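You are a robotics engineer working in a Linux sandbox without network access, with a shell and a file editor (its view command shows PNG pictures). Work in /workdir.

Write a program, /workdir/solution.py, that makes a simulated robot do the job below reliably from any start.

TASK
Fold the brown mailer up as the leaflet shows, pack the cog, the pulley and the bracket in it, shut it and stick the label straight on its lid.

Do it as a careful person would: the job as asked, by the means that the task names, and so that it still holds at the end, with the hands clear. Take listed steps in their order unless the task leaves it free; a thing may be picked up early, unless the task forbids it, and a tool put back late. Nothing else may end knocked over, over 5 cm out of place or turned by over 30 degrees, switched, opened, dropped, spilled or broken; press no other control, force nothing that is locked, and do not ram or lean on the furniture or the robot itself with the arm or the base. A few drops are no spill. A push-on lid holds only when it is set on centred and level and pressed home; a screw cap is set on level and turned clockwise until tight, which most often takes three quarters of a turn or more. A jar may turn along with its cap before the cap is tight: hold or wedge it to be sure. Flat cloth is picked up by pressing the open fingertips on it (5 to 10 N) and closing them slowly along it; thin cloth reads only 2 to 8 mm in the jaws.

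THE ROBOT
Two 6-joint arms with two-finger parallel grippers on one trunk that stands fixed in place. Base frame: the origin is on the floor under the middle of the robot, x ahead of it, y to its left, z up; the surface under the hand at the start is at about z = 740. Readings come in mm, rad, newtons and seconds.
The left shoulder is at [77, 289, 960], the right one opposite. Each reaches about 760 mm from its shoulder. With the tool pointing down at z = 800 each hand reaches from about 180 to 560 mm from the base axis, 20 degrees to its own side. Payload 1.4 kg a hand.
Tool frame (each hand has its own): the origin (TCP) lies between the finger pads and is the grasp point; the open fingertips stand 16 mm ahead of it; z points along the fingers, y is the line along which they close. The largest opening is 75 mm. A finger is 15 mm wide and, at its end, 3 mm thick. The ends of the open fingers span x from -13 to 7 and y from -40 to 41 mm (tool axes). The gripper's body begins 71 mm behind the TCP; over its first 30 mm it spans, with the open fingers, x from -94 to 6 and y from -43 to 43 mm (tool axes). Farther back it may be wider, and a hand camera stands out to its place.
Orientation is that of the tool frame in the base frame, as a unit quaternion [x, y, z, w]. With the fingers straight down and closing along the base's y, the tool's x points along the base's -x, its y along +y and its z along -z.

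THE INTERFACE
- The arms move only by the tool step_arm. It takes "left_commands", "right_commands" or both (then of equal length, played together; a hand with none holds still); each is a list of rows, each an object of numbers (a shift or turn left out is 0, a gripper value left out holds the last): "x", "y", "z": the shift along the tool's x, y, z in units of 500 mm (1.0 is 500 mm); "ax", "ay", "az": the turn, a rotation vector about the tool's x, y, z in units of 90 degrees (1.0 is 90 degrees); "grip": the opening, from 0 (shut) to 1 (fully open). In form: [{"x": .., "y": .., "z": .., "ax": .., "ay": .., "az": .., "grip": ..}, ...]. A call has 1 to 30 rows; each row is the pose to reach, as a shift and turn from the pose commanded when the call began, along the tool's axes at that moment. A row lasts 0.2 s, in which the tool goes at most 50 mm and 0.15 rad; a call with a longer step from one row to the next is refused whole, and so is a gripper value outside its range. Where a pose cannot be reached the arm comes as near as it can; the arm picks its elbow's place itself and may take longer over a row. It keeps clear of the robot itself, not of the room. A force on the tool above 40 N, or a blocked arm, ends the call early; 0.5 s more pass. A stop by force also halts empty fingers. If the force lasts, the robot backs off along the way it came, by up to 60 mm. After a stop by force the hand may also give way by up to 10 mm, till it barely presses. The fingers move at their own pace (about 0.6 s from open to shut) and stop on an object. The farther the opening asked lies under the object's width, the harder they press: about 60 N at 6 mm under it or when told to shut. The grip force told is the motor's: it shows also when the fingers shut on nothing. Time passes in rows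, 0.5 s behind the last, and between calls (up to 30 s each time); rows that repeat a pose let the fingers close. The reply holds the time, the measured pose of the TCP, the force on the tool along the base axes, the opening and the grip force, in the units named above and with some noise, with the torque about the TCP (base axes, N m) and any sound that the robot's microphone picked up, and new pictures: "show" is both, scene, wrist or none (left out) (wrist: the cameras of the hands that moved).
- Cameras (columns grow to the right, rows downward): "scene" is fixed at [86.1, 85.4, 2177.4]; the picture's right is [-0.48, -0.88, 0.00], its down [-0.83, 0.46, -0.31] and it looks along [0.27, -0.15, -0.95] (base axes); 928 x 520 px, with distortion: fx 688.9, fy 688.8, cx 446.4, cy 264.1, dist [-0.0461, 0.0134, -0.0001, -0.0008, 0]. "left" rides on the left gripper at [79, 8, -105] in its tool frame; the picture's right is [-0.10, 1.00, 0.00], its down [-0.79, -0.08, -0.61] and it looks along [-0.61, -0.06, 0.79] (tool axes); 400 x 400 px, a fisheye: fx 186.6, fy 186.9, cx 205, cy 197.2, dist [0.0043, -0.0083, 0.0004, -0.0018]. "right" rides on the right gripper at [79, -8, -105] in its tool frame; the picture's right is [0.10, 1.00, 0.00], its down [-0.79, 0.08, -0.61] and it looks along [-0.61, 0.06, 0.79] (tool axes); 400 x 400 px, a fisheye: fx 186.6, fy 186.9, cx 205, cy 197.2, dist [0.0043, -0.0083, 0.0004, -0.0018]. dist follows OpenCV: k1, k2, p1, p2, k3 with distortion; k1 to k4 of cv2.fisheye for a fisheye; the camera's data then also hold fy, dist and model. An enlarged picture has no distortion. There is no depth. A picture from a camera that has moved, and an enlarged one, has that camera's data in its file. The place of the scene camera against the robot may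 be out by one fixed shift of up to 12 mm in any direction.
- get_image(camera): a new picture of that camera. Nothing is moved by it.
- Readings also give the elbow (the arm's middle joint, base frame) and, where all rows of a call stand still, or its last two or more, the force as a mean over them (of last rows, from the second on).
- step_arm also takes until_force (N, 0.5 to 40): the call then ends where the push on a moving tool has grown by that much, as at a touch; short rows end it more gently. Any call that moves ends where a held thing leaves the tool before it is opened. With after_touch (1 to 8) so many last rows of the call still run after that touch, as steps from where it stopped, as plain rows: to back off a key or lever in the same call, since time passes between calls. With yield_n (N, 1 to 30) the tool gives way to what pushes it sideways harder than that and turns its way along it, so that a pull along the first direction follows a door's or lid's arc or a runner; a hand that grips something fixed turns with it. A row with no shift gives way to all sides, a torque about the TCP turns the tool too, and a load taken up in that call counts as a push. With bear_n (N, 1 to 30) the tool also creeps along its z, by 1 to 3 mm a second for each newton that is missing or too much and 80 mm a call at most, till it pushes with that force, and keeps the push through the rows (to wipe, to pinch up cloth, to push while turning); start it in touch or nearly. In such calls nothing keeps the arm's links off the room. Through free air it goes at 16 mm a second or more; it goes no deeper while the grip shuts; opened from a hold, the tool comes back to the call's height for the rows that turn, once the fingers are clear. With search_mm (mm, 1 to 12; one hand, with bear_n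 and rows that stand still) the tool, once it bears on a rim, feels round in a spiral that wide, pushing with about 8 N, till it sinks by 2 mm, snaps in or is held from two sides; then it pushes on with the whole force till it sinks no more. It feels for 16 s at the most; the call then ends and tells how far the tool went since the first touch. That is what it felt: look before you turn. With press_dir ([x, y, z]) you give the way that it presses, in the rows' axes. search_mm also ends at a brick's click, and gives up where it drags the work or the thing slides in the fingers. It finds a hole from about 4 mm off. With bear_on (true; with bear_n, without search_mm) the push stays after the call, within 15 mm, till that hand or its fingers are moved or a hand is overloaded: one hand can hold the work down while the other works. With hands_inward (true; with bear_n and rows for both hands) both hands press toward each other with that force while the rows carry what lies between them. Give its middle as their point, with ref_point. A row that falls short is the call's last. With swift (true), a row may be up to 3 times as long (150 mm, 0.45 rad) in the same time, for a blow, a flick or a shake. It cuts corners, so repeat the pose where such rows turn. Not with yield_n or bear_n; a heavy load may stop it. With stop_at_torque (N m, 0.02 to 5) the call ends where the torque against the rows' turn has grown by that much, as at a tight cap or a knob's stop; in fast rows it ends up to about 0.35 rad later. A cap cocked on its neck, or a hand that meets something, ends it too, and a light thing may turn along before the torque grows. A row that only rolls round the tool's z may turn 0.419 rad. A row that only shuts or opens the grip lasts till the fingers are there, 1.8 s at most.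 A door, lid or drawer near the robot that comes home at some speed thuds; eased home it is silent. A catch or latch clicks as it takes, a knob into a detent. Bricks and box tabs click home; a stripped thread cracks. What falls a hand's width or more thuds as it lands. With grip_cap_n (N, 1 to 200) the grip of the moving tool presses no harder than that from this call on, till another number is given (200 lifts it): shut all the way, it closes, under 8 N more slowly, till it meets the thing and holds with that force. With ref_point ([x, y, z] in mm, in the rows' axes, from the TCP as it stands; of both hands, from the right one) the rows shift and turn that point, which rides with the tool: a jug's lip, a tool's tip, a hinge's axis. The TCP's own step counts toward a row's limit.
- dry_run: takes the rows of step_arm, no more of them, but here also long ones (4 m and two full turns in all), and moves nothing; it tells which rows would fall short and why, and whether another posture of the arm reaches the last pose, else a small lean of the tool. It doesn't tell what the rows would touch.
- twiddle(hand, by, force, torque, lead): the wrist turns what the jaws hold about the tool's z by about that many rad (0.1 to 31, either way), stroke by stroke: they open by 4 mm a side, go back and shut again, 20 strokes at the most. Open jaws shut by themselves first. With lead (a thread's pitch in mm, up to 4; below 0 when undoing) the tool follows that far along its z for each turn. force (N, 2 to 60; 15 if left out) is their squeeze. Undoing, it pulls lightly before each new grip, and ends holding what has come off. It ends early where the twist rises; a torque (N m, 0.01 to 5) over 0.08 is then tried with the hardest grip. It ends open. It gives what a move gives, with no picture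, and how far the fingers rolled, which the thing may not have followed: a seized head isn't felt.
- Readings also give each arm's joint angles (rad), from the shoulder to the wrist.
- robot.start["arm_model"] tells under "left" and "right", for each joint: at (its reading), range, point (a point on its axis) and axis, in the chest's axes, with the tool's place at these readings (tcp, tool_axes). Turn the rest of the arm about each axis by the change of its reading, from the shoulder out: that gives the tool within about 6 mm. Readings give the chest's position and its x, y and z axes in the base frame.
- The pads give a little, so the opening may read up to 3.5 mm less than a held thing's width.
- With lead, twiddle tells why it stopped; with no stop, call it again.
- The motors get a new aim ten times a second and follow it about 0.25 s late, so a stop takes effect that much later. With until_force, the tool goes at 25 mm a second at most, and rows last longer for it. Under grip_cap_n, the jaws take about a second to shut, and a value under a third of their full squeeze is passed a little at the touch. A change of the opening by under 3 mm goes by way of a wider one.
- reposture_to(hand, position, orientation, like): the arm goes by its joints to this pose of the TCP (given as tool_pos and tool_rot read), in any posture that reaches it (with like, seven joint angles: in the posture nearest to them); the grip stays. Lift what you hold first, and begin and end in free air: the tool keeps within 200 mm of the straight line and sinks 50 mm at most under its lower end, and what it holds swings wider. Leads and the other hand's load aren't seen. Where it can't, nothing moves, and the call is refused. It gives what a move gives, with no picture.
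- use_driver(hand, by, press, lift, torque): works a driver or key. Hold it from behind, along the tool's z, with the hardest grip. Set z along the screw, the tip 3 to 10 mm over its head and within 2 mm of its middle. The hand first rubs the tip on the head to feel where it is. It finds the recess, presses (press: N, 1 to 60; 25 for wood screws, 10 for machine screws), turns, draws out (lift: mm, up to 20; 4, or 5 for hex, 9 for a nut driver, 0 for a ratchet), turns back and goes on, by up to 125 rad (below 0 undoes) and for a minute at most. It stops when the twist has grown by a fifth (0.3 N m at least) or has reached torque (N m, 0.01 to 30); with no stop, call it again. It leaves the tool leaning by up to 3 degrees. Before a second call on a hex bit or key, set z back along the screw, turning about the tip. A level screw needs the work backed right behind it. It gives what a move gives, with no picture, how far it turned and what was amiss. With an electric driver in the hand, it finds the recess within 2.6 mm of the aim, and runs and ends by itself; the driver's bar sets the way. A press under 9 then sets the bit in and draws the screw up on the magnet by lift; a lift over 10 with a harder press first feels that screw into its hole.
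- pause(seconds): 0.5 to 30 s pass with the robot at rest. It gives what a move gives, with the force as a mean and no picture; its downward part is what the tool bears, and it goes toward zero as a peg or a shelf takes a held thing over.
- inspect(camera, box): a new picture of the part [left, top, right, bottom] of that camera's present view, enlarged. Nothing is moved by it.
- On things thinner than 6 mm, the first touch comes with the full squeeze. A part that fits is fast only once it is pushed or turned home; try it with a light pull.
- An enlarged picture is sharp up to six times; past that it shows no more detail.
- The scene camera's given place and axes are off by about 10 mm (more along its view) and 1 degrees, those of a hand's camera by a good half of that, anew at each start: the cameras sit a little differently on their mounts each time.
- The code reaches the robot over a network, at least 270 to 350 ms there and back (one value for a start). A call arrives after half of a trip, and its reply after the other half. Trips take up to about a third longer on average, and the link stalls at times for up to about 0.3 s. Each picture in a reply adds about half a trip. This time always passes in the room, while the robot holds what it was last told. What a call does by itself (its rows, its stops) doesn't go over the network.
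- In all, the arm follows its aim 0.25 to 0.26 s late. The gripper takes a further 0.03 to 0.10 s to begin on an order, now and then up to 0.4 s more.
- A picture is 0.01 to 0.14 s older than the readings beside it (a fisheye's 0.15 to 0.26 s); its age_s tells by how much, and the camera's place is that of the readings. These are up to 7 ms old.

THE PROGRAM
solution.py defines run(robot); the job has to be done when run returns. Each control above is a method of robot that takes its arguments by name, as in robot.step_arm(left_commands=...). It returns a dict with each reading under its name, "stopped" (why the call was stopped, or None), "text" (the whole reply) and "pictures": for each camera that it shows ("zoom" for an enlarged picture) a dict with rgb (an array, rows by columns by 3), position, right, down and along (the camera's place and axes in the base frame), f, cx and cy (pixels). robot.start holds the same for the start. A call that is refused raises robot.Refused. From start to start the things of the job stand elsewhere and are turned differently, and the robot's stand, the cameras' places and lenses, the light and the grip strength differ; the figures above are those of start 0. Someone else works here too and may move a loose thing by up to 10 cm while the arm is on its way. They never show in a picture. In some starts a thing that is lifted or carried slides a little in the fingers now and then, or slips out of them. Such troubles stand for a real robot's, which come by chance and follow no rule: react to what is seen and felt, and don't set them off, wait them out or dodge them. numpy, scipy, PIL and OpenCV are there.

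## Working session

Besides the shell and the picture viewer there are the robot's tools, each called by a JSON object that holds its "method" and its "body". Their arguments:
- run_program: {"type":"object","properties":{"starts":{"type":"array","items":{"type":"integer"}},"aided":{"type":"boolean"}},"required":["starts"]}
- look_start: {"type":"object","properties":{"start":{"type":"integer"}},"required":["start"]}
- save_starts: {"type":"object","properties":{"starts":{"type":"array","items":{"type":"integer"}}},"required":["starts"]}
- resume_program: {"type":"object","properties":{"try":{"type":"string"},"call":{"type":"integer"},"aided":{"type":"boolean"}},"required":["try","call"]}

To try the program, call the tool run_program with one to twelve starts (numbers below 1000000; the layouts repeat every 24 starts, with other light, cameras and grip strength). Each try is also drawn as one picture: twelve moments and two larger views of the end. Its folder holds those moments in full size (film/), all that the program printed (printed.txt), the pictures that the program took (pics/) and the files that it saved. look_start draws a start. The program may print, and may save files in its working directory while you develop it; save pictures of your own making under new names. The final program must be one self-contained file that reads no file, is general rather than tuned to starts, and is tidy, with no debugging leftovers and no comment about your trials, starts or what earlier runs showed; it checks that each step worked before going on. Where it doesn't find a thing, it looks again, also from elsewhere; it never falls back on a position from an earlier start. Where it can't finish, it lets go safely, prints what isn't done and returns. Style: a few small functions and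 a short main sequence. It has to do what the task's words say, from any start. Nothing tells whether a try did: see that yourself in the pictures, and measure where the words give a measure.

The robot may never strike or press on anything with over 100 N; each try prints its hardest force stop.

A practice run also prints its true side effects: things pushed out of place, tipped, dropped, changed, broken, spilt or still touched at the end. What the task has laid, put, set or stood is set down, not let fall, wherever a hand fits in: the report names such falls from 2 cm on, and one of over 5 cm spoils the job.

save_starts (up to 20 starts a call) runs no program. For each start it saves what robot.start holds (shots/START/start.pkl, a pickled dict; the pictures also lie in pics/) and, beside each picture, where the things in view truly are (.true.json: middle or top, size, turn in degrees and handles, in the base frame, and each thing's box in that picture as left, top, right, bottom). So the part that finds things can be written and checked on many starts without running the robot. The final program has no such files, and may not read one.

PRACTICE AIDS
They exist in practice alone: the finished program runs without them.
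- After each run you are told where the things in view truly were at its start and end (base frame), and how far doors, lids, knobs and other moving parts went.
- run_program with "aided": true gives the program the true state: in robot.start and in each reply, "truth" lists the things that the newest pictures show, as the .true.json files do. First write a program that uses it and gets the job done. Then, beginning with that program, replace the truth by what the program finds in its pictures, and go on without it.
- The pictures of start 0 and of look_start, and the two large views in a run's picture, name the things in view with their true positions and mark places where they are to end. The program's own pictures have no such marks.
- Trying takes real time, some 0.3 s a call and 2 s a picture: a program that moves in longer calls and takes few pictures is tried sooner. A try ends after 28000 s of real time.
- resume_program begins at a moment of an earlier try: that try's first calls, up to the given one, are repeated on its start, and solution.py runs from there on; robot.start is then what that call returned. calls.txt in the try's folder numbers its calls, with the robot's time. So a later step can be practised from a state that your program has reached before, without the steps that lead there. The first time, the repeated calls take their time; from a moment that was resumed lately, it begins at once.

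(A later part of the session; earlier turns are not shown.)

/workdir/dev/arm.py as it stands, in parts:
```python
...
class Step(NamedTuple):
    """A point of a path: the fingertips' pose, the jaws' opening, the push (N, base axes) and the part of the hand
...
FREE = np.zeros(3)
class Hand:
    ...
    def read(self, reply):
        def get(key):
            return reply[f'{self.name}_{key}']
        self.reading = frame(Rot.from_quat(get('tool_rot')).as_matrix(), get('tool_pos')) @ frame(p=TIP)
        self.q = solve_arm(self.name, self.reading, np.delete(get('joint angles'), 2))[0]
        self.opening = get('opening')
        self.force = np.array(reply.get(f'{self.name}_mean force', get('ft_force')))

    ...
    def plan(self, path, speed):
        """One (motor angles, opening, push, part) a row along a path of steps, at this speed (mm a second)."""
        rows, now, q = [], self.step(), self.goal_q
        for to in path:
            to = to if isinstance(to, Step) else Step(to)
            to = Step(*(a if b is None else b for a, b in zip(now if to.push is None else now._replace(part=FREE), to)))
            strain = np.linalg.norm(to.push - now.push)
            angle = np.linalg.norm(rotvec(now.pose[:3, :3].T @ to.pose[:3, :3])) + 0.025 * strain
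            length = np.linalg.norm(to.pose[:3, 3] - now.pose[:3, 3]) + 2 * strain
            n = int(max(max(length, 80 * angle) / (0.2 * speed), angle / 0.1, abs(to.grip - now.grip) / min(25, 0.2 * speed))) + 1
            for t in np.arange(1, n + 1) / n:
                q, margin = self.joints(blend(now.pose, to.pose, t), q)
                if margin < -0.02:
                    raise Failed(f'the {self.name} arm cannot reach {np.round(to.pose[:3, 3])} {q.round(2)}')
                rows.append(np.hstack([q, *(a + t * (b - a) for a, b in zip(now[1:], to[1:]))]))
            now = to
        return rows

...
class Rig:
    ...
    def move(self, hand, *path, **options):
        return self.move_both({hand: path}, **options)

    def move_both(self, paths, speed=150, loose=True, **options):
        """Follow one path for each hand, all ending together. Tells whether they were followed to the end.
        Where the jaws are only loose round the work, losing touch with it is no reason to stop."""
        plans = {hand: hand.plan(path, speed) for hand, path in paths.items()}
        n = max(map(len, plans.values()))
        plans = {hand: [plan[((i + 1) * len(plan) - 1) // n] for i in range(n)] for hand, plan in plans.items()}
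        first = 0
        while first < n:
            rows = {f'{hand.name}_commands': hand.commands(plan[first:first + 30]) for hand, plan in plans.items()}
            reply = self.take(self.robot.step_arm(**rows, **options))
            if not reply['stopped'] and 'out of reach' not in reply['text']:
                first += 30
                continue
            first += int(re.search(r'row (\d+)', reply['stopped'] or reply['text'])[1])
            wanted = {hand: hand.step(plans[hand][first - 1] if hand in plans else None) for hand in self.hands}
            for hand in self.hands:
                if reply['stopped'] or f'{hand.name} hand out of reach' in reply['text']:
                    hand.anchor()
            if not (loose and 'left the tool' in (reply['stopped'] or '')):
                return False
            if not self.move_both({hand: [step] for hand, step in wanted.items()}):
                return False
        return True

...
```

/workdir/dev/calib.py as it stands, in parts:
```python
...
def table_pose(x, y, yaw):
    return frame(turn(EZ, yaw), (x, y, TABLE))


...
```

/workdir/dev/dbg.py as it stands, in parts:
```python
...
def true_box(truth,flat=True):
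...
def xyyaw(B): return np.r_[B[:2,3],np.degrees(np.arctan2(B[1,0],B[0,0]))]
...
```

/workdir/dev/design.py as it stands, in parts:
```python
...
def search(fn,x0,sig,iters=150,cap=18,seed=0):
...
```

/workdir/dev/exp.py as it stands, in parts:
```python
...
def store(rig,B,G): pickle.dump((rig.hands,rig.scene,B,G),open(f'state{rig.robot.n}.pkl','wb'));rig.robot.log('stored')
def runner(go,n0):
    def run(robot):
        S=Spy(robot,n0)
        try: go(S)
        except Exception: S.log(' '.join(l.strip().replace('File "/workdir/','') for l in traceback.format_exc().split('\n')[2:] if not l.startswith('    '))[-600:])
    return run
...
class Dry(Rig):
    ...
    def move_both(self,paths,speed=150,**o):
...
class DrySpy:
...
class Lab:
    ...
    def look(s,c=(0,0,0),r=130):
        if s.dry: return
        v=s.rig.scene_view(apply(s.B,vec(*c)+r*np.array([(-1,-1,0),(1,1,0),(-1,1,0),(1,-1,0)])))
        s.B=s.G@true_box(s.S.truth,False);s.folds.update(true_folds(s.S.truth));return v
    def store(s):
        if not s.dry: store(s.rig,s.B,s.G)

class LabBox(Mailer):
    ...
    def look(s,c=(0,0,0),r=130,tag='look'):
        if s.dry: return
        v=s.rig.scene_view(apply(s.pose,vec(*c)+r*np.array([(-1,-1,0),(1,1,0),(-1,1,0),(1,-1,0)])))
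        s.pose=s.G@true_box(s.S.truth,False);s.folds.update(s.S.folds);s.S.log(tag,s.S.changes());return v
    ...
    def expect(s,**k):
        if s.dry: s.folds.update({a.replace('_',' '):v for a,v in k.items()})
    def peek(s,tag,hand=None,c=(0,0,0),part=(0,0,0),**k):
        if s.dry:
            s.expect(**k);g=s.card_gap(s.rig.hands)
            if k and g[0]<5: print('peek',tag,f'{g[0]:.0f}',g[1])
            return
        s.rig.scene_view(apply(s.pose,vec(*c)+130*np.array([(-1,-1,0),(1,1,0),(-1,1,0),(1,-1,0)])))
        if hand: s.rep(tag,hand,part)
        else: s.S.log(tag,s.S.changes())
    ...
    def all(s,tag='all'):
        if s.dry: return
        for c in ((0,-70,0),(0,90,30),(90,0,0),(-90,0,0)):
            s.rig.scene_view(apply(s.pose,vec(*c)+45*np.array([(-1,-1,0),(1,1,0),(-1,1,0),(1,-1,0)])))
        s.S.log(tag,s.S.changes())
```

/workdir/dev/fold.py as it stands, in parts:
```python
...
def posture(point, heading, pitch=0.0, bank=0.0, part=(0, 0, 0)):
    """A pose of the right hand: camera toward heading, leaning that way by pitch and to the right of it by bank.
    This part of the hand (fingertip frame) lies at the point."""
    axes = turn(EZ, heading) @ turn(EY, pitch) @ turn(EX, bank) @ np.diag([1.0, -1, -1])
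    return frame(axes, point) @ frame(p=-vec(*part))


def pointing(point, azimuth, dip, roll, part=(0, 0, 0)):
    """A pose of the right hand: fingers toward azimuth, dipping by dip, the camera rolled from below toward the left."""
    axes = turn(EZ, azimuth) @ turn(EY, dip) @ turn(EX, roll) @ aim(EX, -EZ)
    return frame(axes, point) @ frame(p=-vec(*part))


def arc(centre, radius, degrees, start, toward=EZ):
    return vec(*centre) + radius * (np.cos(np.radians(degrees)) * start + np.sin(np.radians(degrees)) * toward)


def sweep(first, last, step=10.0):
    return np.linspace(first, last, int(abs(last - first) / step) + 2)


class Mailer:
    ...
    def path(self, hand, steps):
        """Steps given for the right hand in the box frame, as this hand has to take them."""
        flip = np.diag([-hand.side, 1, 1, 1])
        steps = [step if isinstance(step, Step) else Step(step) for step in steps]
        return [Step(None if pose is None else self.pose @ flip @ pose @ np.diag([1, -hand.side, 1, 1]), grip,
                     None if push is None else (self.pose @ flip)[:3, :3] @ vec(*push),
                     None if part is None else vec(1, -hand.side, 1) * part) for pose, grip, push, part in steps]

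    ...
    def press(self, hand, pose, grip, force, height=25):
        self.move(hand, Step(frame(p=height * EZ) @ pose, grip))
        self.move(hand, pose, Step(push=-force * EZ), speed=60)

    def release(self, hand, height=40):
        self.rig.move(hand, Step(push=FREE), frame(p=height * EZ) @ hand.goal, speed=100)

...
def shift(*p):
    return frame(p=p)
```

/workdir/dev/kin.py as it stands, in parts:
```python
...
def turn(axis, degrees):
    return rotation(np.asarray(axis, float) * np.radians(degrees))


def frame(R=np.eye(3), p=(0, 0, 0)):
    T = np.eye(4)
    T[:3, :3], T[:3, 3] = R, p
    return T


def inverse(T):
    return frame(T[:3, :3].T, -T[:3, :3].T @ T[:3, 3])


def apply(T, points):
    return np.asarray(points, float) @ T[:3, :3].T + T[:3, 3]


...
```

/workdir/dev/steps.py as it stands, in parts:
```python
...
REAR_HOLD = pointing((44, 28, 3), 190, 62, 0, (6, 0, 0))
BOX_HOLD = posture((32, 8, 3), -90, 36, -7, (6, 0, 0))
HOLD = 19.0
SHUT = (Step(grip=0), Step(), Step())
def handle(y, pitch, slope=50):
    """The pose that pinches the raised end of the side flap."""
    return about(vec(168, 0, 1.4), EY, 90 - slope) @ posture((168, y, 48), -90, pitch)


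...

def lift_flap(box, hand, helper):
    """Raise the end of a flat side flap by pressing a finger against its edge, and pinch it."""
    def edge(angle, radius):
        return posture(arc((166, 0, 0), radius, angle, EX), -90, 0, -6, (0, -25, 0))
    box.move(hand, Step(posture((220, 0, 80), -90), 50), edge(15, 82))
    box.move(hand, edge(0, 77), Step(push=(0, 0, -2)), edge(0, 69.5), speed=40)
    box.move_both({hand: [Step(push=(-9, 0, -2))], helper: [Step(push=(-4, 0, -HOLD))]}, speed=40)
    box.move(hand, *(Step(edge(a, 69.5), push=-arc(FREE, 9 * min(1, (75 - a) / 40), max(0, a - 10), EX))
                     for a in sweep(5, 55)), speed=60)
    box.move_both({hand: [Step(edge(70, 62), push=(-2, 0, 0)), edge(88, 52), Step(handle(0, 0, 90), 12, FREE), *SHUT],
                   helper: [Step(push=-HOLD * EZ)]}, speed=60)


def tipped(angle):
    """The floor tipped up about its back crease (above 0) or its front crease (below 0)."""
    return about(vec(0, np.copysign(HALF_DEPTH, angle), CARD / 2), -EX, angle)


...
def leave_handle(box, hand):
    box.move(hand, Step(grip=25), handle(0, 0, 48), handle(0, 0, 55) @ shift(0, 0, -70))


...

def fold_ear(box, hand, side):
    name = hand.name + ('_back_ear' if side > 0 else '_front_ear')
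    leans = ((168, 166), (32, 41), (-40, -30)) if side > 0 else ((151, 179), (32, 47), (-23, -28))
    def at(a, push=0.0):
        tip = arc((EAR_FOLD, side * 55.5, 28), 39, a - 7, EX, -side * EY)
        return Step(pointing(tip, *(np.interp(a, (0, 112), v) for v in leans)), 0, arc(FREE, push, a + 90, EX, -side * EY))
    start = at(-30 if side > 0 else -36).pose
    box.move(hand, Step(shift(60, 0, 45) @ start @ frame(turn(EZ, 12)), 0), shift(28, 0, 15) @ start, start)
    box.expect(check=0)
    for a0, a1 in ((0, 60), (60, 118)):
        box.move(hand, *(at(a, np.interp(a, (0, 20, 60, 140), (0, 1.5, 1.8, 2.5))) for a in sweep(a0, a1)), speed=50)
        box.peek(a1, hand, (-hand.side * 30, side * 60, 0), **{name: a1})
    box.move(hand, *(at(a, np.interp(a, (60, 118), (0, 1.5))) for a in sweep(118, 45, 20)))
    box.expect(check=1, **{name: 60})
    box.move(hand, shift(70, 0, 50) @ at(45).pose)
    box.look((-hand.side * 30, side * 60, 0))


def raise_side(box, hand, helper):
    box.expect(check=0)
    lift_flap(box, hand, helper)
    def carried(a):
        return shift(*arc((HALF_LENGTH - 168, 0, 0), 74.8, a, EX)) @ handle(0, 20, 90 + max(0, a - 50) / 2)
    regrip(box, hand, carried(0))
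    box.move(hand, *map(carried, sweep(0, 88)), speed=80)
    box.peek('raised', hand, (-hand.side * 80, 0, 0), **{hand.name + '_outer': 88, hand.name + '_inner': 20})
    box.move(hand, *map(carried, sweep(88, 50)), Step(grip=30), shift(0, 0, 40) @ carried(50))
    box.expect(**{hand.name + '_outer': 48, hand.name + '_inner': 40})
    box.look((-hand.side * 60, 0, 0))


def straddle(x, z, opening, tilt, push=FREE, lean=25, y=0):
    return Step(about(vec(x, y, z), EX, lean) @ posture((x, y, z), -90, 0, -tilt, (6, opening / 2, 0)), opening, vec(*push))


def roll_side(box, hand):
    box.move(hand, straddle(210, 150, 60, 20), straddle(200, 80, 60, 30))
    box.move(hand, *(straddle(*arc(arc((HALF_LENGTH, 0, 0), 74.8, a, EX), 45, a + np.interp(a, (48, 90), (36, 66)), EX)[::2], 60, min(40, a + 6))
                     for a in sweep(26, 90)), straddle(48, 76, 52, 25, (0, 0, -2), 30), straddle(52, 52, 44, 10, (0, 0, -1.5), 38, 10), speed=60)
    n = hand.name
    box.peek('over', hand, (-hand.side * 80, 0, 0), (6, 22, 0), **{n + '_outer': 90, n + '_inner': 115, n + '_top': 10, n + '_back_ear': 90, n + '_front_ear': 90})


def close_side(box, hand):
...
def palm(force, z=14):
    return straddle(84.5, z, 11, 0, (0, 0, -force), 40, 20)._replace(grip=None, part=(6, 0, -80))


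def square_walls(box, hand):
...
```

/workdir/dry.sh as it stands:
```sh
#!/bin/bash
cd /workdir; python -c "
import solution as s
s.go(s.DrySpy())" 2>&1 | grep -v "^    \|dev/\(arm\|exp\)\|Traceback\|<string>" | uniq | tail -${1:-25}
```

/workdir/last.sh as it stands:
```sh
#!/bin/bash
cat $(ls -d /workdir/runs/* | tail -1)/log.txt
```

```bash
cd /workdir; python - <<'E'
s=open('dev/steps.py').read()
i=s.index('def fold_ear');j=s.index('def raise_side')
s=s[:i]+'''def fold_ear(box, hand, side):
    name = hand.name + ('_back_ear' if side > 0 else '_front_ear')
    leans = ((168, 165), (32, 40), (-40, -32)) if side > 0 else ((162, 180), (36, 45), (-35, -20))
    def at(a, push=0.0):
        tip = arc((EAR_FOLD, side * 55.5, 23), 38, a - 7, EX, -side * EY)
        return Step(pointing(tip, *(np.interp(a, (0, 135), v) for v in leans)), 0,
                    arc(-EZ * push * np.interp(a, (70, 130), (0, 0.8)), push, a + 90, EX, -side * EY))
    start = shift(0, side * 8, 0) @ at(-25).pose
    box.move(hand, Step(shift(60, 0, 40) @ start @ frame(turn(EZ, 15)), 0), shift(30, 0, 10) @ start, start)
    box.expect(check=0)
    for a0, a1 in ((-5, 60), (60, 110), (110, 138)):
        box.move(hand, *(at(a, np.interp(a, (0, 20, 60, 140), (0, 1.5, 1.8, 3.3))) for a in sweep(a0, a1)), speed=50)
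        box.peek(a1, hand, (-hand.side * 40, side * 50, 0), **{name: a1})
    box.move(hand, *(at(a, np.interp(a, (80, 140), (0, 2.5))) for a in sweep(138, 55, 20)))
    box.expect(check=1, **{name: 77})
    box.move(hand, shift(60, 0, 50) @ at(55).pose)
    box.look((-hand.side * 40, side * 50, 0))


'''+s[j:]
open('dev/steps.py','w').write(s)
E
cat > solution.py <<'E'
import sys; sys.path.insert(0,'/workdir/dev')
from exp import *
def go(S):
    m=LabBox(S,'/workdir/runs/047_start14/state493.pkl');L,R=m.rig.hands
    c=(70,0,0);m.look(c)
    m.release(R,90);m.move(R,posture((220,-20,110),-90,20))
    m.move(L,posture((200,-20,130),-90,20));m.press(L,BOX_HOLD,0,HOLD,90);m.look(c);m.all();m.store()
    fold_ear(m,R,1);fold_ear(m,R,-1);m.store()
    square_walls(m,R);m.all();m.store()
    raise_side(m,R,L);m.all();m.store()
    roll_side(m,R);m.all();m.store()
    close_side(m,R);m.all();m.store()
    m.move(R,palm(0));m.move(R,Step(grip=30),Step(),straddle(75,35,30,0,lean=40),speed=80);m.look(c);m.all();m.store()
run=runner(go,493)
E
./dry.sh 40
```

```text
fold_ear:148 ['card -1 r:body~right wing']
peek 138 4 r:f+2~right front ear
peek back -1 l:f-2~lid
square_walls:213 ['body 6 cam']
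raise_side:165 ['arms 6 j5 body']
raise_side:167 ['arms 6 j5 body']
peek 150 1 r:f-2~right outer
peek 172 0 r:f-2~right outer
peek 180 0 r:f+2~right inner
```

```bash
cd /workdir; python -c "
import sys; sys.path.insert(0,'dev')
from exp import *
m=LabBox(DrySpy(),'/workdir/runs/047_start14/state493.pkl');print(m.folds,xyyaw(m.pose))
"; sed -n 146,149p dev/steps.py; head -12 runs/047_start14/log.txt
```

```text
{'left outer': 0.5, 'right inner': 0.5, 'left back ear': -7.4, 'left front ear': -15.0, 'back': 81.3, 'front': 83.3, 'left top': 1.3, 'right top': 0.2, 'left inner': 39.3, 'right outer': 0.0, 'lid': 1.3, 'right back ear': -7.4, 'right front ear': -15.5, 'left wing': 0.7, 'right wing': 0.7, 'tuck': -0.0} [388.78  19.   -90.54]
                    arc(-EZ * push * np.interp(a, (70, 130), (0, 0.8)), push, a + 90, EX, -side * EY))
    start = shift(0, side * 8, 0) @ at(-25).pose
    box.move(hand, Step(shift(60, 0, 40) @ start @ frame(turn(EZ, 15)), 0), shift(30, 0, 10) @ start, start)
    box.expect(check=0)
#486 look 
#488 look X=383 Y=17
#493 look LI=39 back=81
#493 stored
#496 60 113 24 28 | 112 21 28 | F 0.8 1.2 -1.5 | LBE=62 back=88
#498 118 76 19 28 | 73 27 34 | F 1.0 -0.4 1.4 | LBE=124 back=78
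#501 look LBE=65
#504 60 113 -24 28 | 114 -38 22 | F 2.1 -6.0 2.1 | LFE=28 front=95
#506 118 76 -19 28 | 85 -51 16 | F 1.4 -1.6 0.4 | LFE=24 LT=1 X=385 Y=15 yaw=-92
#509 look LFE=5 X=387 front=84 yaw=-94
#509 stored
#515 look 
```

```bash
cd /workdir; python - <<'E'
s=open('dev/steps.py').read()
s=s.replace("""    start = shift(0, side * 8, 0) @ at(-25).pose
    box.move(hand, Step(shift(60, 0, 40) @ start @ frame(turn(EZ, 15)), 0), shift(30, 0, 10) @ start, start)""","""    start = shift(0, min(0, side * 6), 0) @ at(-28).pose
    box.move(hand, Step(shift(80, 0, 40) @ start @ frame(turn(EZ, 15)), 0), shift(30, 0, 10) @ start, start)""")
s=s.replace("BOX_HOLD = posture((32, 8, 3), -90, 36,","BOX_HOLD = posture((32, 2, 3), -90, 36,")
open('dev/steps.py','w').write(s)
E
./dry.sh 40
```

```text
fold_ear:148 ['card 1 r:body~right wing']
peek 138 4 r:f+2~right front ear
peek back 3 l:f+2~lid
square_walls:213 ['body 6 cam']
peek front 3 l:body~front
raise_side:165 ['arms 7 j5 body']
peek raised 3 l:body~front
raise_side:167 ['arms 7 j5 body']
peek over 3 l:body~front
peek 150 1 r:f-2~right outer
peek 172 0 r:f-2~right outer
peek 180 0 r:f+2~right inner
```

{"method": "resume_program", "body": {"try": "047_start14", "call": 493, "aided": true}}

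```text
start 14: the program ran to its end; ended at 622 s after 6 calls; force stops 0; side effects: none; picture: runs/050_start14/film.png
truly, at the start (base frame, mm): brown mailer middle [342.0, 29.0, 741.0], turned -108.0 degrees; cog middle [511.0, 156.0, 748.0], turned -55.0 degrees; brown mailer inside top [346.0, 28.0, 743.0], turned -108.0 degrees; pulley middle [432.0, 298.0, 748.0], turned 138.0 degrees; bracket middle [541.0, 264.0, 748.0], turned -125.0 degrees; label middle [510.0, -414.0, 815.0], turned -96.0 degrees; brown mailer right outer wall middle [302.0, -92.0, 741.0], turned to -0.0 degrees (shut 90.0, open 0.0); brown mailer right wall top middle [290.0, -127.0, 741.0], turned to -0.0 degrees (shut 90.0, open 0.0); brown mailer right inner wall middle [279.0, -162.0, 741.0], turned to -0.0 degrees (shut 90.0, open 0.0); brown mailer right back ear middle [387.0, -104.0, 741.0], turned to 0.0 degrees (shut 90.0, open 0.0); brown mailer right front ear middle [227.0, -51.0, 741.0], turned to -0.0 degrees (shut 90.0, open 0.0); brown mailer back wall middle [424.0, 2.0, 741.0], turned to -0.0 degrees (shut 90.0, open 0.0); brown mailer right lid wing middle [469.0, -126.0, 741.0], turned to 0.0 degrees (shut 90.0, open 0.0); brown mailer front wall middle [262.0, 56.0, 741.0], turned to 0.0 degrees (shut 90.0, open 0.0); brown mailer lid middle [503.0, -24.0, 741.0], turned to -0.0 degrees (shut 90.0, open 0.0); brown mailer left back ear middle [458.0, 110.0, 741.0], turned to 0.0 degrees (shut 90.0, open 0.0)
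truly, at the end (base frame, mm): brown mailer middle [383.0, 17.0, 741.0], turned -91.0 degrees; cog middle [511.0, 156.0, 748.0], turned -55.0 degrees; brown mailer inside top [387.0, 17.0, 743.0], turned -91.0 degrees; pulley middle [432.0, 298.0, 748.0], turned 138.0 degrees; bracket middle [541.0, 264.0, 748.0], turned -125.0 degrees; label middle [510.0, -414.0, 815.0], turned -96.0 degrees; brown mailer lid middle [451.0, 16.0, 858.0], turned to 1.3 degrees (shut 90.0, open 0.0); brown mailer front wall middle [328.0, 18.0, 775.0], turned to 83.3 degrees (shut 90.0, open 0.0); brown mailer left lid wing middle [452.0, 123.0, 858.0], turned to 0.7 degrees (shut 90.0, open 0.0); brown mailer back wall middle [440.0, 17.0, 775.0], turned to 81.3 degrees (shut 90.0, open 0.0); brown mailer left front ear middle [323.0, 130.0, 773.0], turned to -15.0 degrees (shut 90.0, open 0.0); brown mailer tuck flap middle [461.0, 16.0, 938.0], turned to -0.0 degrees (shut 90.0, open 0.0); brown mailer left back ear middle [443.0, 129.0, 773.0], turned to -7.4 degrees (shut 90.0, open 0.0); brown mailer right inner wall middle [381.0, -184.0, 742.0], turned to 0.5 degrees (shut 90.0, open 0.0); brown mailer right wall top middle [381.0, -148.0, 742.0], turned to 0.2 degrees (shut 90.0, open 0.0); brown mailer left outer wall middle [384.0, 145.0, 742.0], turned to 0.7 degrees (shut 90.0, open 0.0)
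truly, parts that move: brown mailer right outer wall turns from 90 (shut) to 0 (open) degrees: -0 at the start, -0 to -0 on the way, 0 at the end; brown mailer right wall top turns from 90 (shut) to 0 (open) degrees: -0 at the start, -0 to 0.2 on the way, 0.2 at the end; brown mailer right inner wall turns from 90 (shut) to 0 (open) degrees: -0 at the start, -0 to 0.5 on the way, 0.5 at the end; brown mailer right back ear turns from 90 (shut) to 0 (open) degrees: 0 at the start, -7.4 to 0 on the way, -7.4 at the end; brown mailer right front ear turns from 90 (shut) to 0 (open) degrees: -0 at the start, -15.5 to -0 on the way, -15.5 at the end; brown mailer back wall turns from 90 (shut) to 0 (open) degrees: -0 at the start, -0 to 81.4 on the way, 81.3 at the end; brown mailer right lid wing turns from 90 (shut) to 0 (open) degrees: 0 at the start, 0 to 0.7 on the way, 0.7 at the end; brown mailer front wall turns from 90 (shut) to 0 (open) degrees: 0 at the start, 0 to 83.3 on the way, 83.3 at the end
```

```bash
cd /workdir; ./last.sh | cut -c1-160
```

```text
#494 look 
#498 File "solution.py", line 7, in go dev/fold.py", line 45, in press dev/fold.py", line 38, in move dev/arm.py", line 153, in move dev/arm.py", line 164, in m
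```

```bash
cd /workdir; ./last.sh | tail -1
```

```text
(no output)
```

```bash
cd /workdir; grep -A3 "^#49[5-9]" runs/050_start14/full.txt | cut -c1-200 | head -40; python -c "
import sys; sys.path.insert(0,'dev')
from exp import *
m=LabBox(DrySpy(),'/workdir/runs/047_start14/state493.pkl');L,R=m.rig.hands
m.move(L,posture((200,-20,130),-90,20))
p=L.plan(m.path(L,[Step(shift(0,0,90)@BOX_HOLD,0)]),150)
for r in p: print(r[:7])
"
```

```text
#495 step_arm {'right_commands': 9}
time: 615.0
left_tool_pos: [387.1, 259.6, 855.4]
left_tool_rot: [-0.018, 0.949, -0.314, -0.017]
--
#496 step_arm {'right_commands': 7}
time: 617.3
left_tool_pos: [387.2, 259.7, 855.5]
left_tool_rot: [-0.018, 0.949, -0.314, -0.017]
--
#497 step_arm {'left_commands': 8}
time: 619.7
left_tool_pos: [359.6, 219.1, 884.0]
left_tool_rot: [-0.006, 0.988, -0.011, 0.156]
--
#498 step_arm {'left_commands': 6}
time: 621.8
left_tool_pos: [382.0, 54.4, 847.3]
left_tool_rot: [0.015, 0.956, -0.067, 0.285]
[ 0.34  0.11  2.12  0.56  1.65  0.33 20.83]
[ 0.42  0.13  2.14  0.48  1.68  0.39 16.67]
[ 0.49  0.17  2.14  0.41  1.71  0.45 12.5 ]
[0.56 0.21 2.13 0.33 1.74 0.5  8.33]
[0.63 0.25 2.12 0.26 1.78 0.55 4.17]
[0.69 0.31 2.09 0.19 1.82 0.59 0.  ]
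```

```bash
cd /workdir; python - <<'E'
s=open('dev/arm.py').read()
s=s.replace("""            strain = np.linalg.norm(to.push - now.push)
""","""            now = now if now.push.any() else now._replace(part=to.part)
            strain = np.linalg.norm(to.push - now.push)
""")
open('dev/arm.py','w').write(s)
E
./dry.sh 40 | wc -l
```

```text
12
```

{"method": "resume_program", "body": {"try": "047_start14", "call": 493, "aided": true}}

```text
start 14: the program ran to its end; ended at 751 s after 91 calls; force stops 1, the hardest at 40 N; side effects: post box is still touched; post box right inner is still touched; picture: runs/051_start14/film.png
truly, at the start (base frame, mm): brown mailer middle [342.0, 29.0, 741.0], turned -108.0 degrees; cog middle [511.0, 156.0, 748.0], turned -55.0 degrees; brown mailer inside top [346.0, 28.0, 743.0], turned -108.0 degrees; pulley middle [432.0, 298.0, 748.0], turned 138.0 degrees; bracket middle [541.0, 264.0, 748.0], turned -125.0 degrees; label middle [510.0, -414.0, 815.0], turned -96.0 degrees; brown mailer right outer wall middle [302.0, -92.0, 741.0], turned to -0.0 degrees (shut 90.0, open 0.0); brown mailer right wall top middle [290.0, -127.0, 741.0], turned to -0.0 degrees (shut 90.0, open 0.0); brown mailer right inner wall middle [279.0, -162.0, 741.0], turned to -0.0 degrees (shut 90.0, open 0.0); brown mailer right back ear middle [387.0, -104.0, 741.0], turned to 0.0 degrees (shut 90.0, open 0.0); brown mailer right front ear middle [227.0, -51.0, 741.0], turned to -0.0 degrees (shut 90.0, open 0.0); brown mailer back wall middle [424.0, 2.0, 741.0], turned to -0.0 degrees (shut 90.0, open 0.0); brown mailer right lid wing middle [469.0, -126.0, 741.0], turned to 0.0 degrees (shut 90.0, open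 0.0); brown mailer front wall middle [262.0, 56.0, 741.0], turned to 0.0 degrees (shut 90.0, open 0.0); brown mailer lid middle [503.0, -24.0, 741.0], turned to -0.0 degrees (shut 90.0, open 0.0); brown mailer left back ear middle [458.0, 110.0, 741.0], turned to 0.0 degrees (shut 90.0, open 0.0)
truly, at the end (base frame, mm): brown mailer middle [414.0, 116.0, 741.0], turned -92.0 degrees; cog middle [511.0, 156.0, 748.0], turned -55.0 degrees; brown mailer inside top [418.0, 116.0, 743.0], turned -92.0 degrees; pulley middle [438.0, 321.0, 748.0], turned 156.0 degrees; bracket middle [541.0, 264.0, 748.0], turned -125.0 degrees; label middle [510.0, -414.0, 815.0], turned -96.0 degrees; brown mailer right front ear middle [368.0, 26.0, 780.0], turned to 84.6 degrees (shut 90.0, open 0.0); brown mailer right wall top middle [407.0, -37.0, 781.0], turned to 3.7 degrees (shut 90.0, open 0.0); brown mailer right inner wall middle [407.0, -35.0, 816.0], turned to 60.9 degrees (shut 90.0, open 0.0); brown mailer right outer wall middle [408.0, -6.0, 760.0], turned to 33.3 degrees (shut 90.0, open 0.0); brown mailer front wall middle [350.0, 119.0, 773.0], turned to 69.4 degrees (shut 90.0, open 0.0); brown mailer right back ear middle [450.0, 15.0, 778.0], turned to 64.4 degrees (shut 90.0, open 0.0); brown mailer back wall middle [474.0, 114.0, 774.0], turned to 73.9 degrees (shut 90.0, open 0.0); brown mailer right lid wing middle [492.0, 6.0, 854.0], turned to 1.3 degrees (shut 90.0, open 0.0); brown mailer lid middle [498.0, 113.0, 855.0], turned to 0.3 degrees (shut 90.0, open 0.0); brown mailer left front ear middle [350.0, 231.0, 770.0], turned to -15.1 degrees (shut 90.0, open 0.0)
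truly, parts that move: brown mailer right outer wall turns from 90 (shut) to 0 (open) degrees: -0 at the start, -0 to 77 on the way, 33.3 at the end; brown mailer right wall top turns from 90 (shut) to 0 (open) degrees: -0 at the start, -0 to 14 on the way, 3.7 at the end; brown mailer right inner wall turns from 90 (shut) to 0 (open) degrees: -0 at the start, -0 to 104.8 on the way, 60.9 at the end; brown mailer right back ear turns from 90 (shut) to 0 (open) degrees: 0 at the start, -17.4 to 142.5 on the way, 64.4 at the end; brown mailer right front ear turns from 90 (shut) to 0 (open) degrees: -0 at the start, -15.5 to 159.7 on the way, 84.6 at the end; brown mailer back wall turns from 90 (shut) to 0 (open) degrees: -0 at the start, -0 to 92.4 on the way, 73.9 at the end; brown mailer right lid wing turns from 90 (shut) to 0 (open) degrees: 0 at the start, 0 to 1.4 on the way, 1.3 at the end; brown mailer front wall turns from 90 (shut) to 0 (open) degrees: 0 at the start, 0 to 90.3 on the way, 69.4 at the end
```

```bash
cd /workdir; ./last.sh | cut -c1-200
```

```text
#494 look 
#500 look 
#504 all 
#504 stored
#507 60 113 25 23 | 112 22 22 | F 2.1 1.9 -1.0 | RBE=62 back=88
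#509 110 81 18 23 | 78 21 24 | F 1.3 2.2 0.3 | RBE=117 back=84
#511 138 65 27 23 | 65 33 23 | F 1.9 -1.6 1.3 | RBE=142 back=78
#514 look RBE=75
#517 60 113 -25 23 | 111 -28 22 | F 1.4 -0.8 0.0 | RFE=56 front=90
#519 110 81 -18 23 | 80 -25 20 | F 2.5 1.2 0.7 | RFE=118 front=78
#521 138 65 -27 23 | 65 -43 15 | F 0.7 0.0 -0.5 | RFE=160 front=72
#524 look RFE=85
#524 stored
#528 back 62 48 186 | 62 47 183 | F 0.0 -2.6 -1.1 | back=92
#530 look back=82
#533 front 72 -53 56 | 73 -60 54 | F 0.8 -4.2 0.7 | front=90
#535 look front=84
#539 all 
#539 stored
#545 STOPPED stopped in row 6 (left hand): the force on the tool passed its limit at 40 N (the readings are from after the stop); the commanded pose is now the measured one
#547 raised 81 0 120 | 89 -2 116 | F 2.7 -2.6 -1.7 | RBE=85 RFE=87 RI=30 RO=77 RT=3 RW=1 X=394 Y=21 Z=3 back=75 front=82 tilt=2
#549 look RFE=85 RI=38 Z=0 tilt=0
#553 all 
#553 stored
#556 over 52 10 52 | 44 23 68 | F 0.4 -0.8 6.6 | RBE=71 RI=105 RO=46 RT=12 X=407 Y=82 front=73 yaw=-87
#560 all 
#560 stored
#562 150 65 15 33 | 73 25 35 | F 2.0 -0.9 -0.2 | RBE=64 RI=89 RO=18 RT=6 X=413 Y=115 front=69 yaw=-92
#564 172 80 20 26 | 87 19 21 | F -0.0 0.5 1.0 | RI=66 RO=29 RT=4
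#566 180 85 20 22 | 88 22 20 | F 0.1 0.3 1.1 | RI=65
#569 p10 85 20 11 | 97 12 -2 | F -0.1 -0.0 6.5 | RI=60 RO=31
#571 p18 85 20 11 | 98 11 -3 | F 1.2 -2.8 16.8 | 
#573 p26 85 20 11 | 99 8 -5 | F -0.2 -4.4 24.4 | 
#577 all 
#577 stored
#580 look RO=33
#584 all 
#584 stored
```

```bash
cd /workdir; awk '/^#54[2-6]/{p=1} /^#547/{p=0} p' runs/051_start14/full.txt | grep "^#\|pos\|ft_force\|mean\|joint\|stop\|lean" | cut -c1-170 | grep -v chest
```

```text
#542 step_arm {'right_commands': 3, 'left_commands': 3}
left_tool_pos: [375.3, 56.9, 752.9]
left_ft_force: [-1.3, 3.6, 20.6]
left_joint angles: [0.702, 0.557, 0.0, 2.201, -0.148, 1.82, 0.593]
right_tool_pos: [380.2, -192.8, 759.0]
right_ft_force: [-0.3, -9.4, 0.4]
right_joint angles: [0.239, 0.696, 0.0, 1.831, 0.616, 1.457, 0.23]
left joints allow a turn about the tool's z of: [2.793, -1.396]
right joints allow a turn about the tool's z of: [1.745, -2.443]
#543 step_arm {'right_commands': 12}
left_tool_pos: [375.3, 56.9, 752.9]
left_ft_force: [-0.1, 4.4, 20.2]
left_joint angles: [0.702, 0.557, 0.0, 2.201, -0.148, 1.82, 0.593]
right_tool_pos: [380.7, -167.9, 813.4]
right_ft_force: [2.1, -3.2, -0.5]
right_joint angles: [0.307, 0.599, 0.0, 1.737, 0.803, 1.477, 0.298]
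right joints allow a turn about the tool's z of: [1.745, -2.443]
#544 step_arm {'right_commands': 13, 'left_commands': 13}
left_tool_pos: [376.8, 63.2, 751.4]
left_ft_force: [0.3, 1.0, 19.4]
left_mean force: [0.1, 0.15, 18.76]
left_joint angles: [0.695, 0.559, 0.0, 2.204, -0.145, 1.84, 0.588]
right_tool_pos: [386.3, -158.8, 807.3]
right_ft_force: [0.4, -0.4, 3.2]
right_mean force: [1.2, -0.71, 3.62]
right_joint angles: [0.374, 0.653, 0.0, 1.667, 0.84, 1.588, 0.358]
left joints allow a turn about the tool's z of: [2.793, -1.396]
right joints allow a turn about the tool's z of: [1.745, -2.443]
#545 step_arm {'right_commands': 8}
left_tool_pos: [383.2, 59.0, 756.6]
left_ft_force: [-0.9, -0.3, -0.3]
left_joint angles: [0.691, 0.553, 0.0, 2.199, -0.164, 1.84, 0.595]
right_tool_pos: [377.8, -150.2, 803.0]
right_ft_force: [-0.7, -0.3, 0.8]
right_joint angles: [0.457, 0.396, 0.0, 2.093, 0.351, 1.709, 0.398]
right joints allow a turn about the tool's z of: [1.571, -2.618]
stops so far: 1, the hardest at 40 N
stopped in row 6 (left hand): the force on the tool passed its limit at 40 N (the readings are from after the stop); the commanded pose is now the measured one
#546 step_arm {'right_commands': 13}
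left_tool_pos: [384.1, 58.6, 757.6]
left_ft_force: [0.2, 0.1, 4.5]
left_joint angles: [0.695, 0.552, 0.0, 2.199, -0.166, 1.85, 0.595]
right_tool_pos: [376.7, -70.4, 872.7]
right_ft_force: [-2.6, -2.7, -1.7]
right_joint angles: [0.759, 0.66, 0.0, 1.398, 1.103, 2.046, 0.689]
right joints allow a turn about the tool's z of: [1.047, 0.0]
stops so far: 1, the hardest at 40 N
```

```bash
cd /workdir; python - <<'E'
s=open('dev/arm.py').read()
s=s.replace("""            if not (loose and 'left the tool' in (reply['stopped'] or '')):
                return False
""","""            jolts += 'left the tool' not in (reply['stopped'] or '')
            if not loose or not reply['stopped'] or jolts > 1:
                return False
""").replace("        first = 0\n","        first = jolts = 0\n")
open('dev/arm.py','w').write(s)
E
cat > solution.py <<'E'
import sys; sys.path.insert(0,'/workdir/dev')
from exp import *
def go(S):
    m=LabBox(S,'/workdir/runs/051_start14/state539.pkl');L,R=m.rig.hands
    c=(70,0,0);m.look(c)
    raise_side(m,R,L);m.all();m.store()
    roll_side(m,R);m.all();m.store()
    close_side(m,R);m.all();m.store()
    m.move(R,palm(0));m.move(R,Step(grip=30),Step(),straddle(75,35,30,0,lean=40),speed=80);m.look(c);m.all();m.store()
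run=runner(go,539)
E
sed -i 's/^    regrip(box, hand, carried(0))/    box.peek("lifted", hand, (70, 0, 0))\n    regrip(box, hand, carried(0))\n    box.peek("regrip", hand, (70, 0, 0))/' dev/steps.py
```

```text
(no output)
```

{"method": "resume_program", "body": {"try": "051_start14", "call": 539, "aided": true}}

```text
start 14: the program ran to its end; ended at 753 s after 48 calls; force stops 0; side effects: post box is still touched; post box right side is still touched; post box right inner is still touched; picture: runs/052_start14/film.png
truly, at the start (base frame, mm): brown mailer middle [342.0, 29.0, 741.0], turned -108.0 degrees; cog middle [511.0, 156.0, 748.0], turned -55.0 degrees; brown mailer inside top [346.0, 28.0, 743.0], turned -108.0 degrees; pulley middle [432.0, 298.0, 748.0], turned 138.0 degrees; bracket middle [541.0, 264.0, 748.0], turned -125.0 degrees; label middle [510.0, -414.0, 815.0], turned -96.0 degrees; brown mailer right outer wall middle [302.0, -92.0, 741.0], turned to -0.0 degrees (shut 90.0, open 0.0); brown mailer right wall top middle [290.0, -127.0, 741.0], turned to -0.0 degrees (shut 90.0, open 0.0); brown mailer right inner wall middle [279.0, -162.0, 741.0], turned to -0.0 degrees (shut 90.0, open 0.0); brown mailer right back ear middle [387.0, -104.0, 741.0], turned to 0.0 degrees (shut 90.0, open 0.0); brown mailer right front ear middle [227.0, -51.0, 741.0], turned to -0.0 degrees (shut 90.0, open 0.0); brown mailer back wall middle [424.0, 2.0, 741.0], turned to -0.0 degrees (shut 90.0, open 0.0); brown mailer right lid wing middle [469.0, -126.0, 741.0], turned to 0.0 degrees (shut 90.0, open 0.0); brown mailer front wall middle [262.0, 56.0, 741.0], turned to 0.0 degrees (shut 90.0, open 0.0); brown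 mailer lid middle [503.0, -24.0, 741.0], turned to -0.0 degrees (shut 90.0, open 0.0); brown mailer left back ear middle [458.0, 110.0, 741.0], turned to 0.0 degrees (shut 90.0, open 0.0)
truly, at the end (base frame, mm): brown mailer middle [389.0, 21.0, 741.0], turned -88.0 degrees; cog middle [511.0, 156.0, 748.0], turned -55.0 degrees; brown mailer inside top [393.0, 21.0, 743.0], turned -88.0 degrees; pulley middle [432.0, 298.0, 748.0], turned 138.0 degrees; bracket middle [541.0, 264.0, 748.0], turned -125.0 degrees; label middle [510.0, -414.0, 815.0], turned -96.0 degrees; brown mailer right inner wall middle [392.0, -51.0, 788.0], turned to 110.7 degrees (shut 90.0, open 0.0); brown mailer right wall top middle [393.0, -72.0, 812.0], turned to 35.3 degrees (shut 90.0, open 0.0); brown mailer right outer wall middle [393.0, -73.0, 776.0], turned to 88.8 degrees (shut 90.0, open 0.0); brown mailer right front ear middle [359.0, -71.0, 777.0], turned to 89.2 degrees (shut 90.0, open 0.0); brown mailer right back ear middle [431.0, -68.0, 779.0], turned to 89.1 degrees (shut 90.0, open 0.0); brown mailer front wall middle [333.0, 18.0, 775.0], turned to 82.9 degrees (shut 90.0, open 0.0); brown mailer back wall middle [449.0, 23.0, 774.0], turned to 74.6 degrees (shut 90.0, open 0.0); brown mailer left outer wall middle [383.0, 148.0, 742.0], turned to 0.6 degrees (shut 90.0, open 0.0); brown mailer left front ear middle [323.0, 130.0, 773.0], turned to -15.1 degrees (shut 90.0, open 0.0); brown mailer left back ear middle [447.0, 136.0, 772.0], turned to -7.3 degrees (shut 90.0, open 0.0)
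truly, parts that move: brown mailer right outer wall turns from 90 (shut) to 0 (open) degrees: -0 at the start, -0 to 90.4 on the way, 88.8 at the end; brown mailer right wall top turns from 90 (shut) to 0 (open) degrees: -0 at the start, -0 to 52.5 on the way, 35.3 at the end; brown mailer right inner wall turns from 90 (shut) to 0 (open) degrees: -0 at the start, -0 to 130.9 on the way, 110.7 at the end; brown mailer right back ear turns from 90 (shut) to 0 (open) degrees: 0 at the start, -17.4 to 142.5 on the way, 89.1 at the end; brown mailer right front ear turns from 90 (shut) to 0 (open) degrees: -0 at the start, -15.5 to 159.7 on the way, 89.2 at the end; brown mailer back wall turns from 90 (shut) to 0 (open) degrees: -0 at the start, -0 to 92.4 on the way, 74.6 at the end; brown mailer right lid wing turns from 90 (shut) to 0 (open) degrees: 0 at the start, 0 to 1.1 on the way, 1.1 at the end; brown mailer front wall turns from 90 (shut) to 0 (open) degrees: 0 at the start, 0 to 90.3 on the way, 82.9 at the end
```

```bash
cd /workdir; ./last.sh | cut -c1-200
```

```text
#540 look 
#546 lifted 168 0 48 | 174 5 50 | F 0.8 0.4 3.4 | RI=69 RT=9 X=389 Y=22 back=80 yaw=-86
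#548 regrip 168 -0 48 | 166 2 49 | F -0.6 1.0 0.1 | RI=74 RO=3 RT=12
#550 raised 81 0 120 | 86 -3 115 | F 3.5 -1.6 -3.1 | RFE=88 RI=27 RO=82 RT=1 back=75
#552 look RFE=85 RI=37 yaw=-88
#556 all Y=20
#556 stored
#559 over 52 10 52 | 53 9 50 | F 1.6 -1.9 1.8 | RBE=89 RFE=89 RI=112 RO=88 RT=12 back=73
#563 all 
#563 stored
#565 150 65 15 33 | 65 14 36 | F 2.5 -4.7 6.2 | RBE=90 RI=131 RO=90 RT=14
#567 172 80 20 26 | 80 17 34 | F 1.0 -4.6 8.1 | RFE=90 RI=124 RT=43
#569 180 85 20 22 | 84 17 32 | F 0.5 -6.5 10.7 | RT=49
#572 p10 85 20 11 | 85 22 17 | F 0.7 -2.9 12.6 | RI=122 RT=52
#574 p18 85 20 11 | 84 21 11 | F 0.3 -0.0 19.8 | RI=124 RT=49
#576 p26 85 20 11 | 87 17 6 | F 1.0 -2.7 24.9 | 
#580 all 
#580 stored
#583 look RI=111 RO=89 RT=35 back=75
#587 all 
#587 stored
```

```bash
cd /workdir; python - <<'E'
import json,glob,sys
sys.path.insert(0,'dev')
from dbg import *
seen={}
for f in sorted(glob.glob('shots/*/pics/*.true.json')+glob.glob('shots/*/*.true.json')):
    d=json.load(open(f)); d=d['things'] if isinstance(d,dict) else d
    if not any(t['name']=='brown mailer' for t in d): continue
    B=true_box(d);I=inverse(B)
    for t in d:
        if 'right' in t['name'] and ('wall' in t['name'] or 'back ear' in t['name']) or 'inside' in t['name']:
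            seen.setdefault(t['name'],[]).append((t,I))
for k,v in seen.items():
    t=v[0][0];print(k,{a:b for a,b in t.items() if a in('size','shut','open')},len(v))
    for key in('centre','pivot','handles','top'):
        if key in t: print('   ',key,np.mean([apply(I,t[key]) for t,I in v],0).ravel())
E
grep "^#584" runs/041_start14/log.txt | cut -c1-900
```

```text
brown mailer inside {'size': [142.0, 76.0]} 72
    top [0.01 3.93 3.  ]
brown mailer right outer wall {} 54
    centre [127.54  -0.01   1.  ]
    pivot [93.29 -0.01  1.06]
brown mailer right wall top {} 48
    centre [164.78  -0.04   1.  ]
    pivot [161.33  -0.02   1.  ]
brown mailer right back ear {} 51
    centre [112.59  84.06   1.06]
    pivot [89.85 86.43  1.  ]
    handles [129.42  80.15   1.06]
brown mailer right inner wall {} 42
    centre [201.22  -0.02   1.07]
    pivot [168.15  -0.01   1.  ]
    handles [227.09   0.1    1.07]
#584 [{'name': 'brown mailer right inner wall', 'centre': [384.0, -114.0, 808.0], 'handles': [[386.0, -90.0, 816.0]], 'moves': 'turns', 'axis': [-1.0, 0.09, 0.0], 'pivot': [381.0, -146.0, 798.0], 'now': 72.2, 'shut_open': [90.0, 0.0]}, {'name': 'brown mailer right wall top', 'centre': [381.0, -146.0, 795.0], 'moves': 'turns', 'axis': [-1.0, 0.09, 0.0], 'pivot': [381.0, -146.0, 792.0], 'now': 43.3, 'shut_open': [90.0, 0.0]}]
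```

```bash
cd /workdir; cat > t22.py <<'E'
import sys; sys.path.insert(0,'dev')
from design import *
def fn(x):
    ks=[]
    for X,Y in ((355,-60),(400,-60),(400,60),(355,60)):
        B=table_pose(X,Y,-90)
        hold=Step(posture((-142,0,3),x[0],x[1],x[2],(6,0,0)),0,(0,0,-25))
        ks.append((B,hold,Step(handle(0,0,80),3,(0,0,15)),{'right inner':80},('right inner!',),()))
    return ks
search(fn,(-70,15,-35),(20,10,10),80)
E
python t22.py
```

```text
x [-82.  12. -43.] cost 0.3
   body/body 19, l:f-0~right inner 22, l:f+2~table 26, l:cam~robot 41
   body/body 19, l:f-0~right inner 22, l:f+2~table 26, l:J7 46
   body/body 19, l:f-0~right inner 22, l:f+2~table 26, //cmd 57
   body/body 19, l:f-0~right inner 22, l:f+2~table 26, l:cam~robot 44
```

```bash
cd /workdir; python - <<'E'
s=open('dev/steps.py').read()
s=s.replace("HOLD = 19.0","FLAP_HOLD = posture((-143, 0, 3), -82, 12, -43, (6, 0, 0))\nHOLD = 19.0")
open('dev/steps.py','w').write(s)
E
cat > solution.py <<'E'
import sys; sys.path.insert(0,'/workdir/dev')
from exp import *
def go(S):
    m=LabBox(S,'/workdir/runs/026_start14/state419.pkl');L,R=m.rig.hands
    m.look();m.expect(check=0)
    for h,o in ((R,L),(L,R)):
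        c=(-h.side*150,0,0)
        m.move_both({h:[posture((220,0,90),-90)],o:[shift(120,0,90)@FLAP_HOLD]})
        m.press(o,FLAP_HOLD,0,HOLD)
        lift_flap(m,h,o);m.peek('lift',h,c)
        m.move_both({h:[handle(0,0,80)],o:[Step(push=-25*EZ)]})
        for v in (6,10,14,18):
            m.move(h,Step(shift(0,0,2)@handle(0,0,80),None,arc(FREE,v,80,EX)));m.peek(v,h,c)
        m.move(h,Step(push=FREE));m.peek('free',h,c)
        leave_handle(m,h);m.release(o,60);m.look(c);m.store()
run=runner(go,419)
E
./dry.sh
```

```text
lift_flap:29 ['arms 1 body f+2']
lift_flap:29 ['arms 1 f-1 body']
```

```bash
cd /workdir; python - <<'E'
s=open('dev/steps.py').read()
i=s.index('def lift_flap');j=s.index('def tipped')
s=s[:i]+'''def lift_flap(box, hand, helper):
    """Raise the end of a flat side flap by pressing a finger against its edge, and pinch it."""
    def edge(angle, radius, push=FREE):
        opening = np.interp(angle, (20, 80), (50, 20))
        return Step(posture(arc((166, 0, 0), radius, angle, EX), -90, 0, -6, (0, -opening / 2, 0)), opening, push)
    box.move(hand, Step(posture((220, 0, 80), -90), 50), edge(15, 82))
    box.move(hand, edge(0, 77), edge(0, 77, -2 * EZ), edge(0, 69.5, -2 * EZ), speed=40)
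    box.move_both({hand: [Step(push=(-9, 0, -2))], helper: [Step(push=(-4, 0, -HOLD))]}, speed=40)
    box.move(hand, *(edge(a, 69.5, -arc(FREE, 9 * min(1, (75 - a) / 40), max(0, a - 10), EX)) for a in sweep(5, 55)), speed=60)
    box.move_both({hand: [edge(68, 62, -2 * EX), edge(78, 52, -2 * EX), Step(handle(0, 0, 80), 12, FREE), *SHUT],
                   helper: [Step(push=-HOLD * EZ)]}, speed=60)


'''+s[j:]
open('dev/steps.py','w').write(s)
E
./dry.sh
```

```text
lift_flap:29 ['arms 8 f-2 body']
```

{"method": "resume_program", "body": {"try": "026_start14", "call": 419, "aided": true}}

```text
start 14: the program ran to its end; ended at 3072 s after 1028 calls; force stops 0; side effects: none; picture: runs/053_start14/film.png
truly, at the start (base frame, mm): brown mailer middle [342.0, 29.0, 741.0], turned -108.0 degrees; cog middle [511.0, 156.0, 748.0], turned -55.0 degrees; brown mailer inside top [346.0, 28.0, 743.0], turned -108.0 degrees; pulley middle [432.0, 298.0, 748.0], turned 138.0 degrees; bracket middle [541.0, 264.0, 748.0], turned -125.0 degrees; label middle [510.0, -414.0, 815.0], turned -96.0 degrees; brown mailer right outer wall middle [302.0, -92.0, 741.0], turned to -0.0 degrees (shut 90.0, open 0.0); brown mailer right wall top middle [290.0, -127.0, 741.0], turned to -0.0 degrees (shut 90.0, open 0.0); brown mailer right inner wall middle [279.0, -162.0, 741.0], turned to -0.0 degrees (shut 90.0, open 0.0); brown mailer right back ear middle [387.0, -104.0, 741.0], turned to 0.0 degrees (shut 90.0, open 0.0); brown mailer right front ear middle [227.0, -51.0, 741.0], turned to -0.0 degrees (shut 90.0, open 0.0); brown mailer back wall middle [424.0, 2.0, 741.0], turned to -0.0 degrees (shut 90.0, open 0.0); brown mailer right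 lid wing middle [469.0, -126.0, 741.0], turned to 0.0 degrees (shut 90.0, open 0.0); brown mailer front wall middle [262.0, 56.0, 741.0], turned to 0.0 degrees (shut 90.0, open 0.0); brown mailer lid middle [503.0, -24.0, 741.0], turned to -0.0 degrees (shut 90.0, open 0.0); brown mailer left back ear middle [458.0, 110.0, 741.0], turned to 0.0 degrees (shut 90.0, open 0.0)
truly, at the end (base frame, mm): brown mailer middle [370.0, -26.0, 742.0], turned -77.0 degrees; cog middle [501.0, 176.0, 748.0], turned -53.0 degrees; brown mailer inside top [374.0, -25.0, 743.0], turned -77.0 degrees; pulley middle [432.0, 298.0, 748.0], turned 138.0 degrees; label middle [510.0, -414.0, 815.0], turned -96.0 degrees; brown mailer left back ear middle [426.0, 103.0, 742.0], turned to 0.6 degrees (shut 90.0, open 0.0); brown mailer left wall top middle [332.0, 134.0, 742.0], turned to 1.1 degrees (shut 90.0, open 0.0); brown mailer left outer wall middle [341.0, 98.0, 742.0], turned to -0.0 degrees (shut 90.0, open 0.0); brown mailer left inner wall middle [324.0, 170.0, 742.0], turned to -0.1 degrees (shut 90.0, open 0.0); brown mailer left lid wing middle [510.0, 117.0, 742.0], turned to 0.5 degrees (shut 90.0, open 0.0); brown mailer left front ear middle [262.0, 64.0, 742.0], turned to 0.1 degrees (shut 90.0, open 0.0); brown mailer back wall middle [453.0, -6.0, 741.0], turned to 0.0 degrees (shut 90.0, open 0.0); brown mailer lid middle [535.0, 13.0, 742.0], turned to 0.0 degrees (shut 90.0, open 0.0); brown mailer front wall middle [287.0, -46.0, 742.0], turned to 0.4 degrees (shut 90.0, open 0.0); brown mailer tuck flap middle [613.0, 31.0, 742.0], turned to -0.0 degrees (shut 90.0, open 0.0); brown mailer right back ear middle [477.0, -116.0, 742.0], turned to 0.0 degrees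 (shut 90.0, open 0.0)
truly, parts that move: brown mailer right outer wall turns from 90 (shut) to 0 (open) degrees: -0 at the start, -0.2 to 0.2 on the way, 0 at the end; brown mailer right wall top turns from 90 (shut) to 0 (open) degrees: -0 at the start, -0.7 to 34.1 on the way, 14.7 at the end; brown mailer right inner wall turns from 90 (shut) to 0 (open) degrees: -0 at the start, -0 to 59.2 on the way, 31.7 at the end; brown mailer right back ear turns from 90 (shut) to 0 (open) degrees: 0 at the start, 0 to 0.1 on the way, 0 at the end; brown mailer right front ear turns from 90 (shut) to 0 (open) degrees: -0 at the start, -0 to 0.1 on the way, 0.1 at the end; brown mailer back wall turns from 90 (shut) to 0 (open) degrees: -0 at the start, -0.3 to 0.1 on the way, 0 at the end; brown mailer right lid wing turns from 90 (shut) to 0 (open) degrees: 0 at the start, 0 to 0.1 on the way, 0.1 at the end; brown mailer front wall turns from 90 (shut) to 0 (open) degrees: 0 at the start, -0.1 to 6.4 on the way, 0.4 at the end
```

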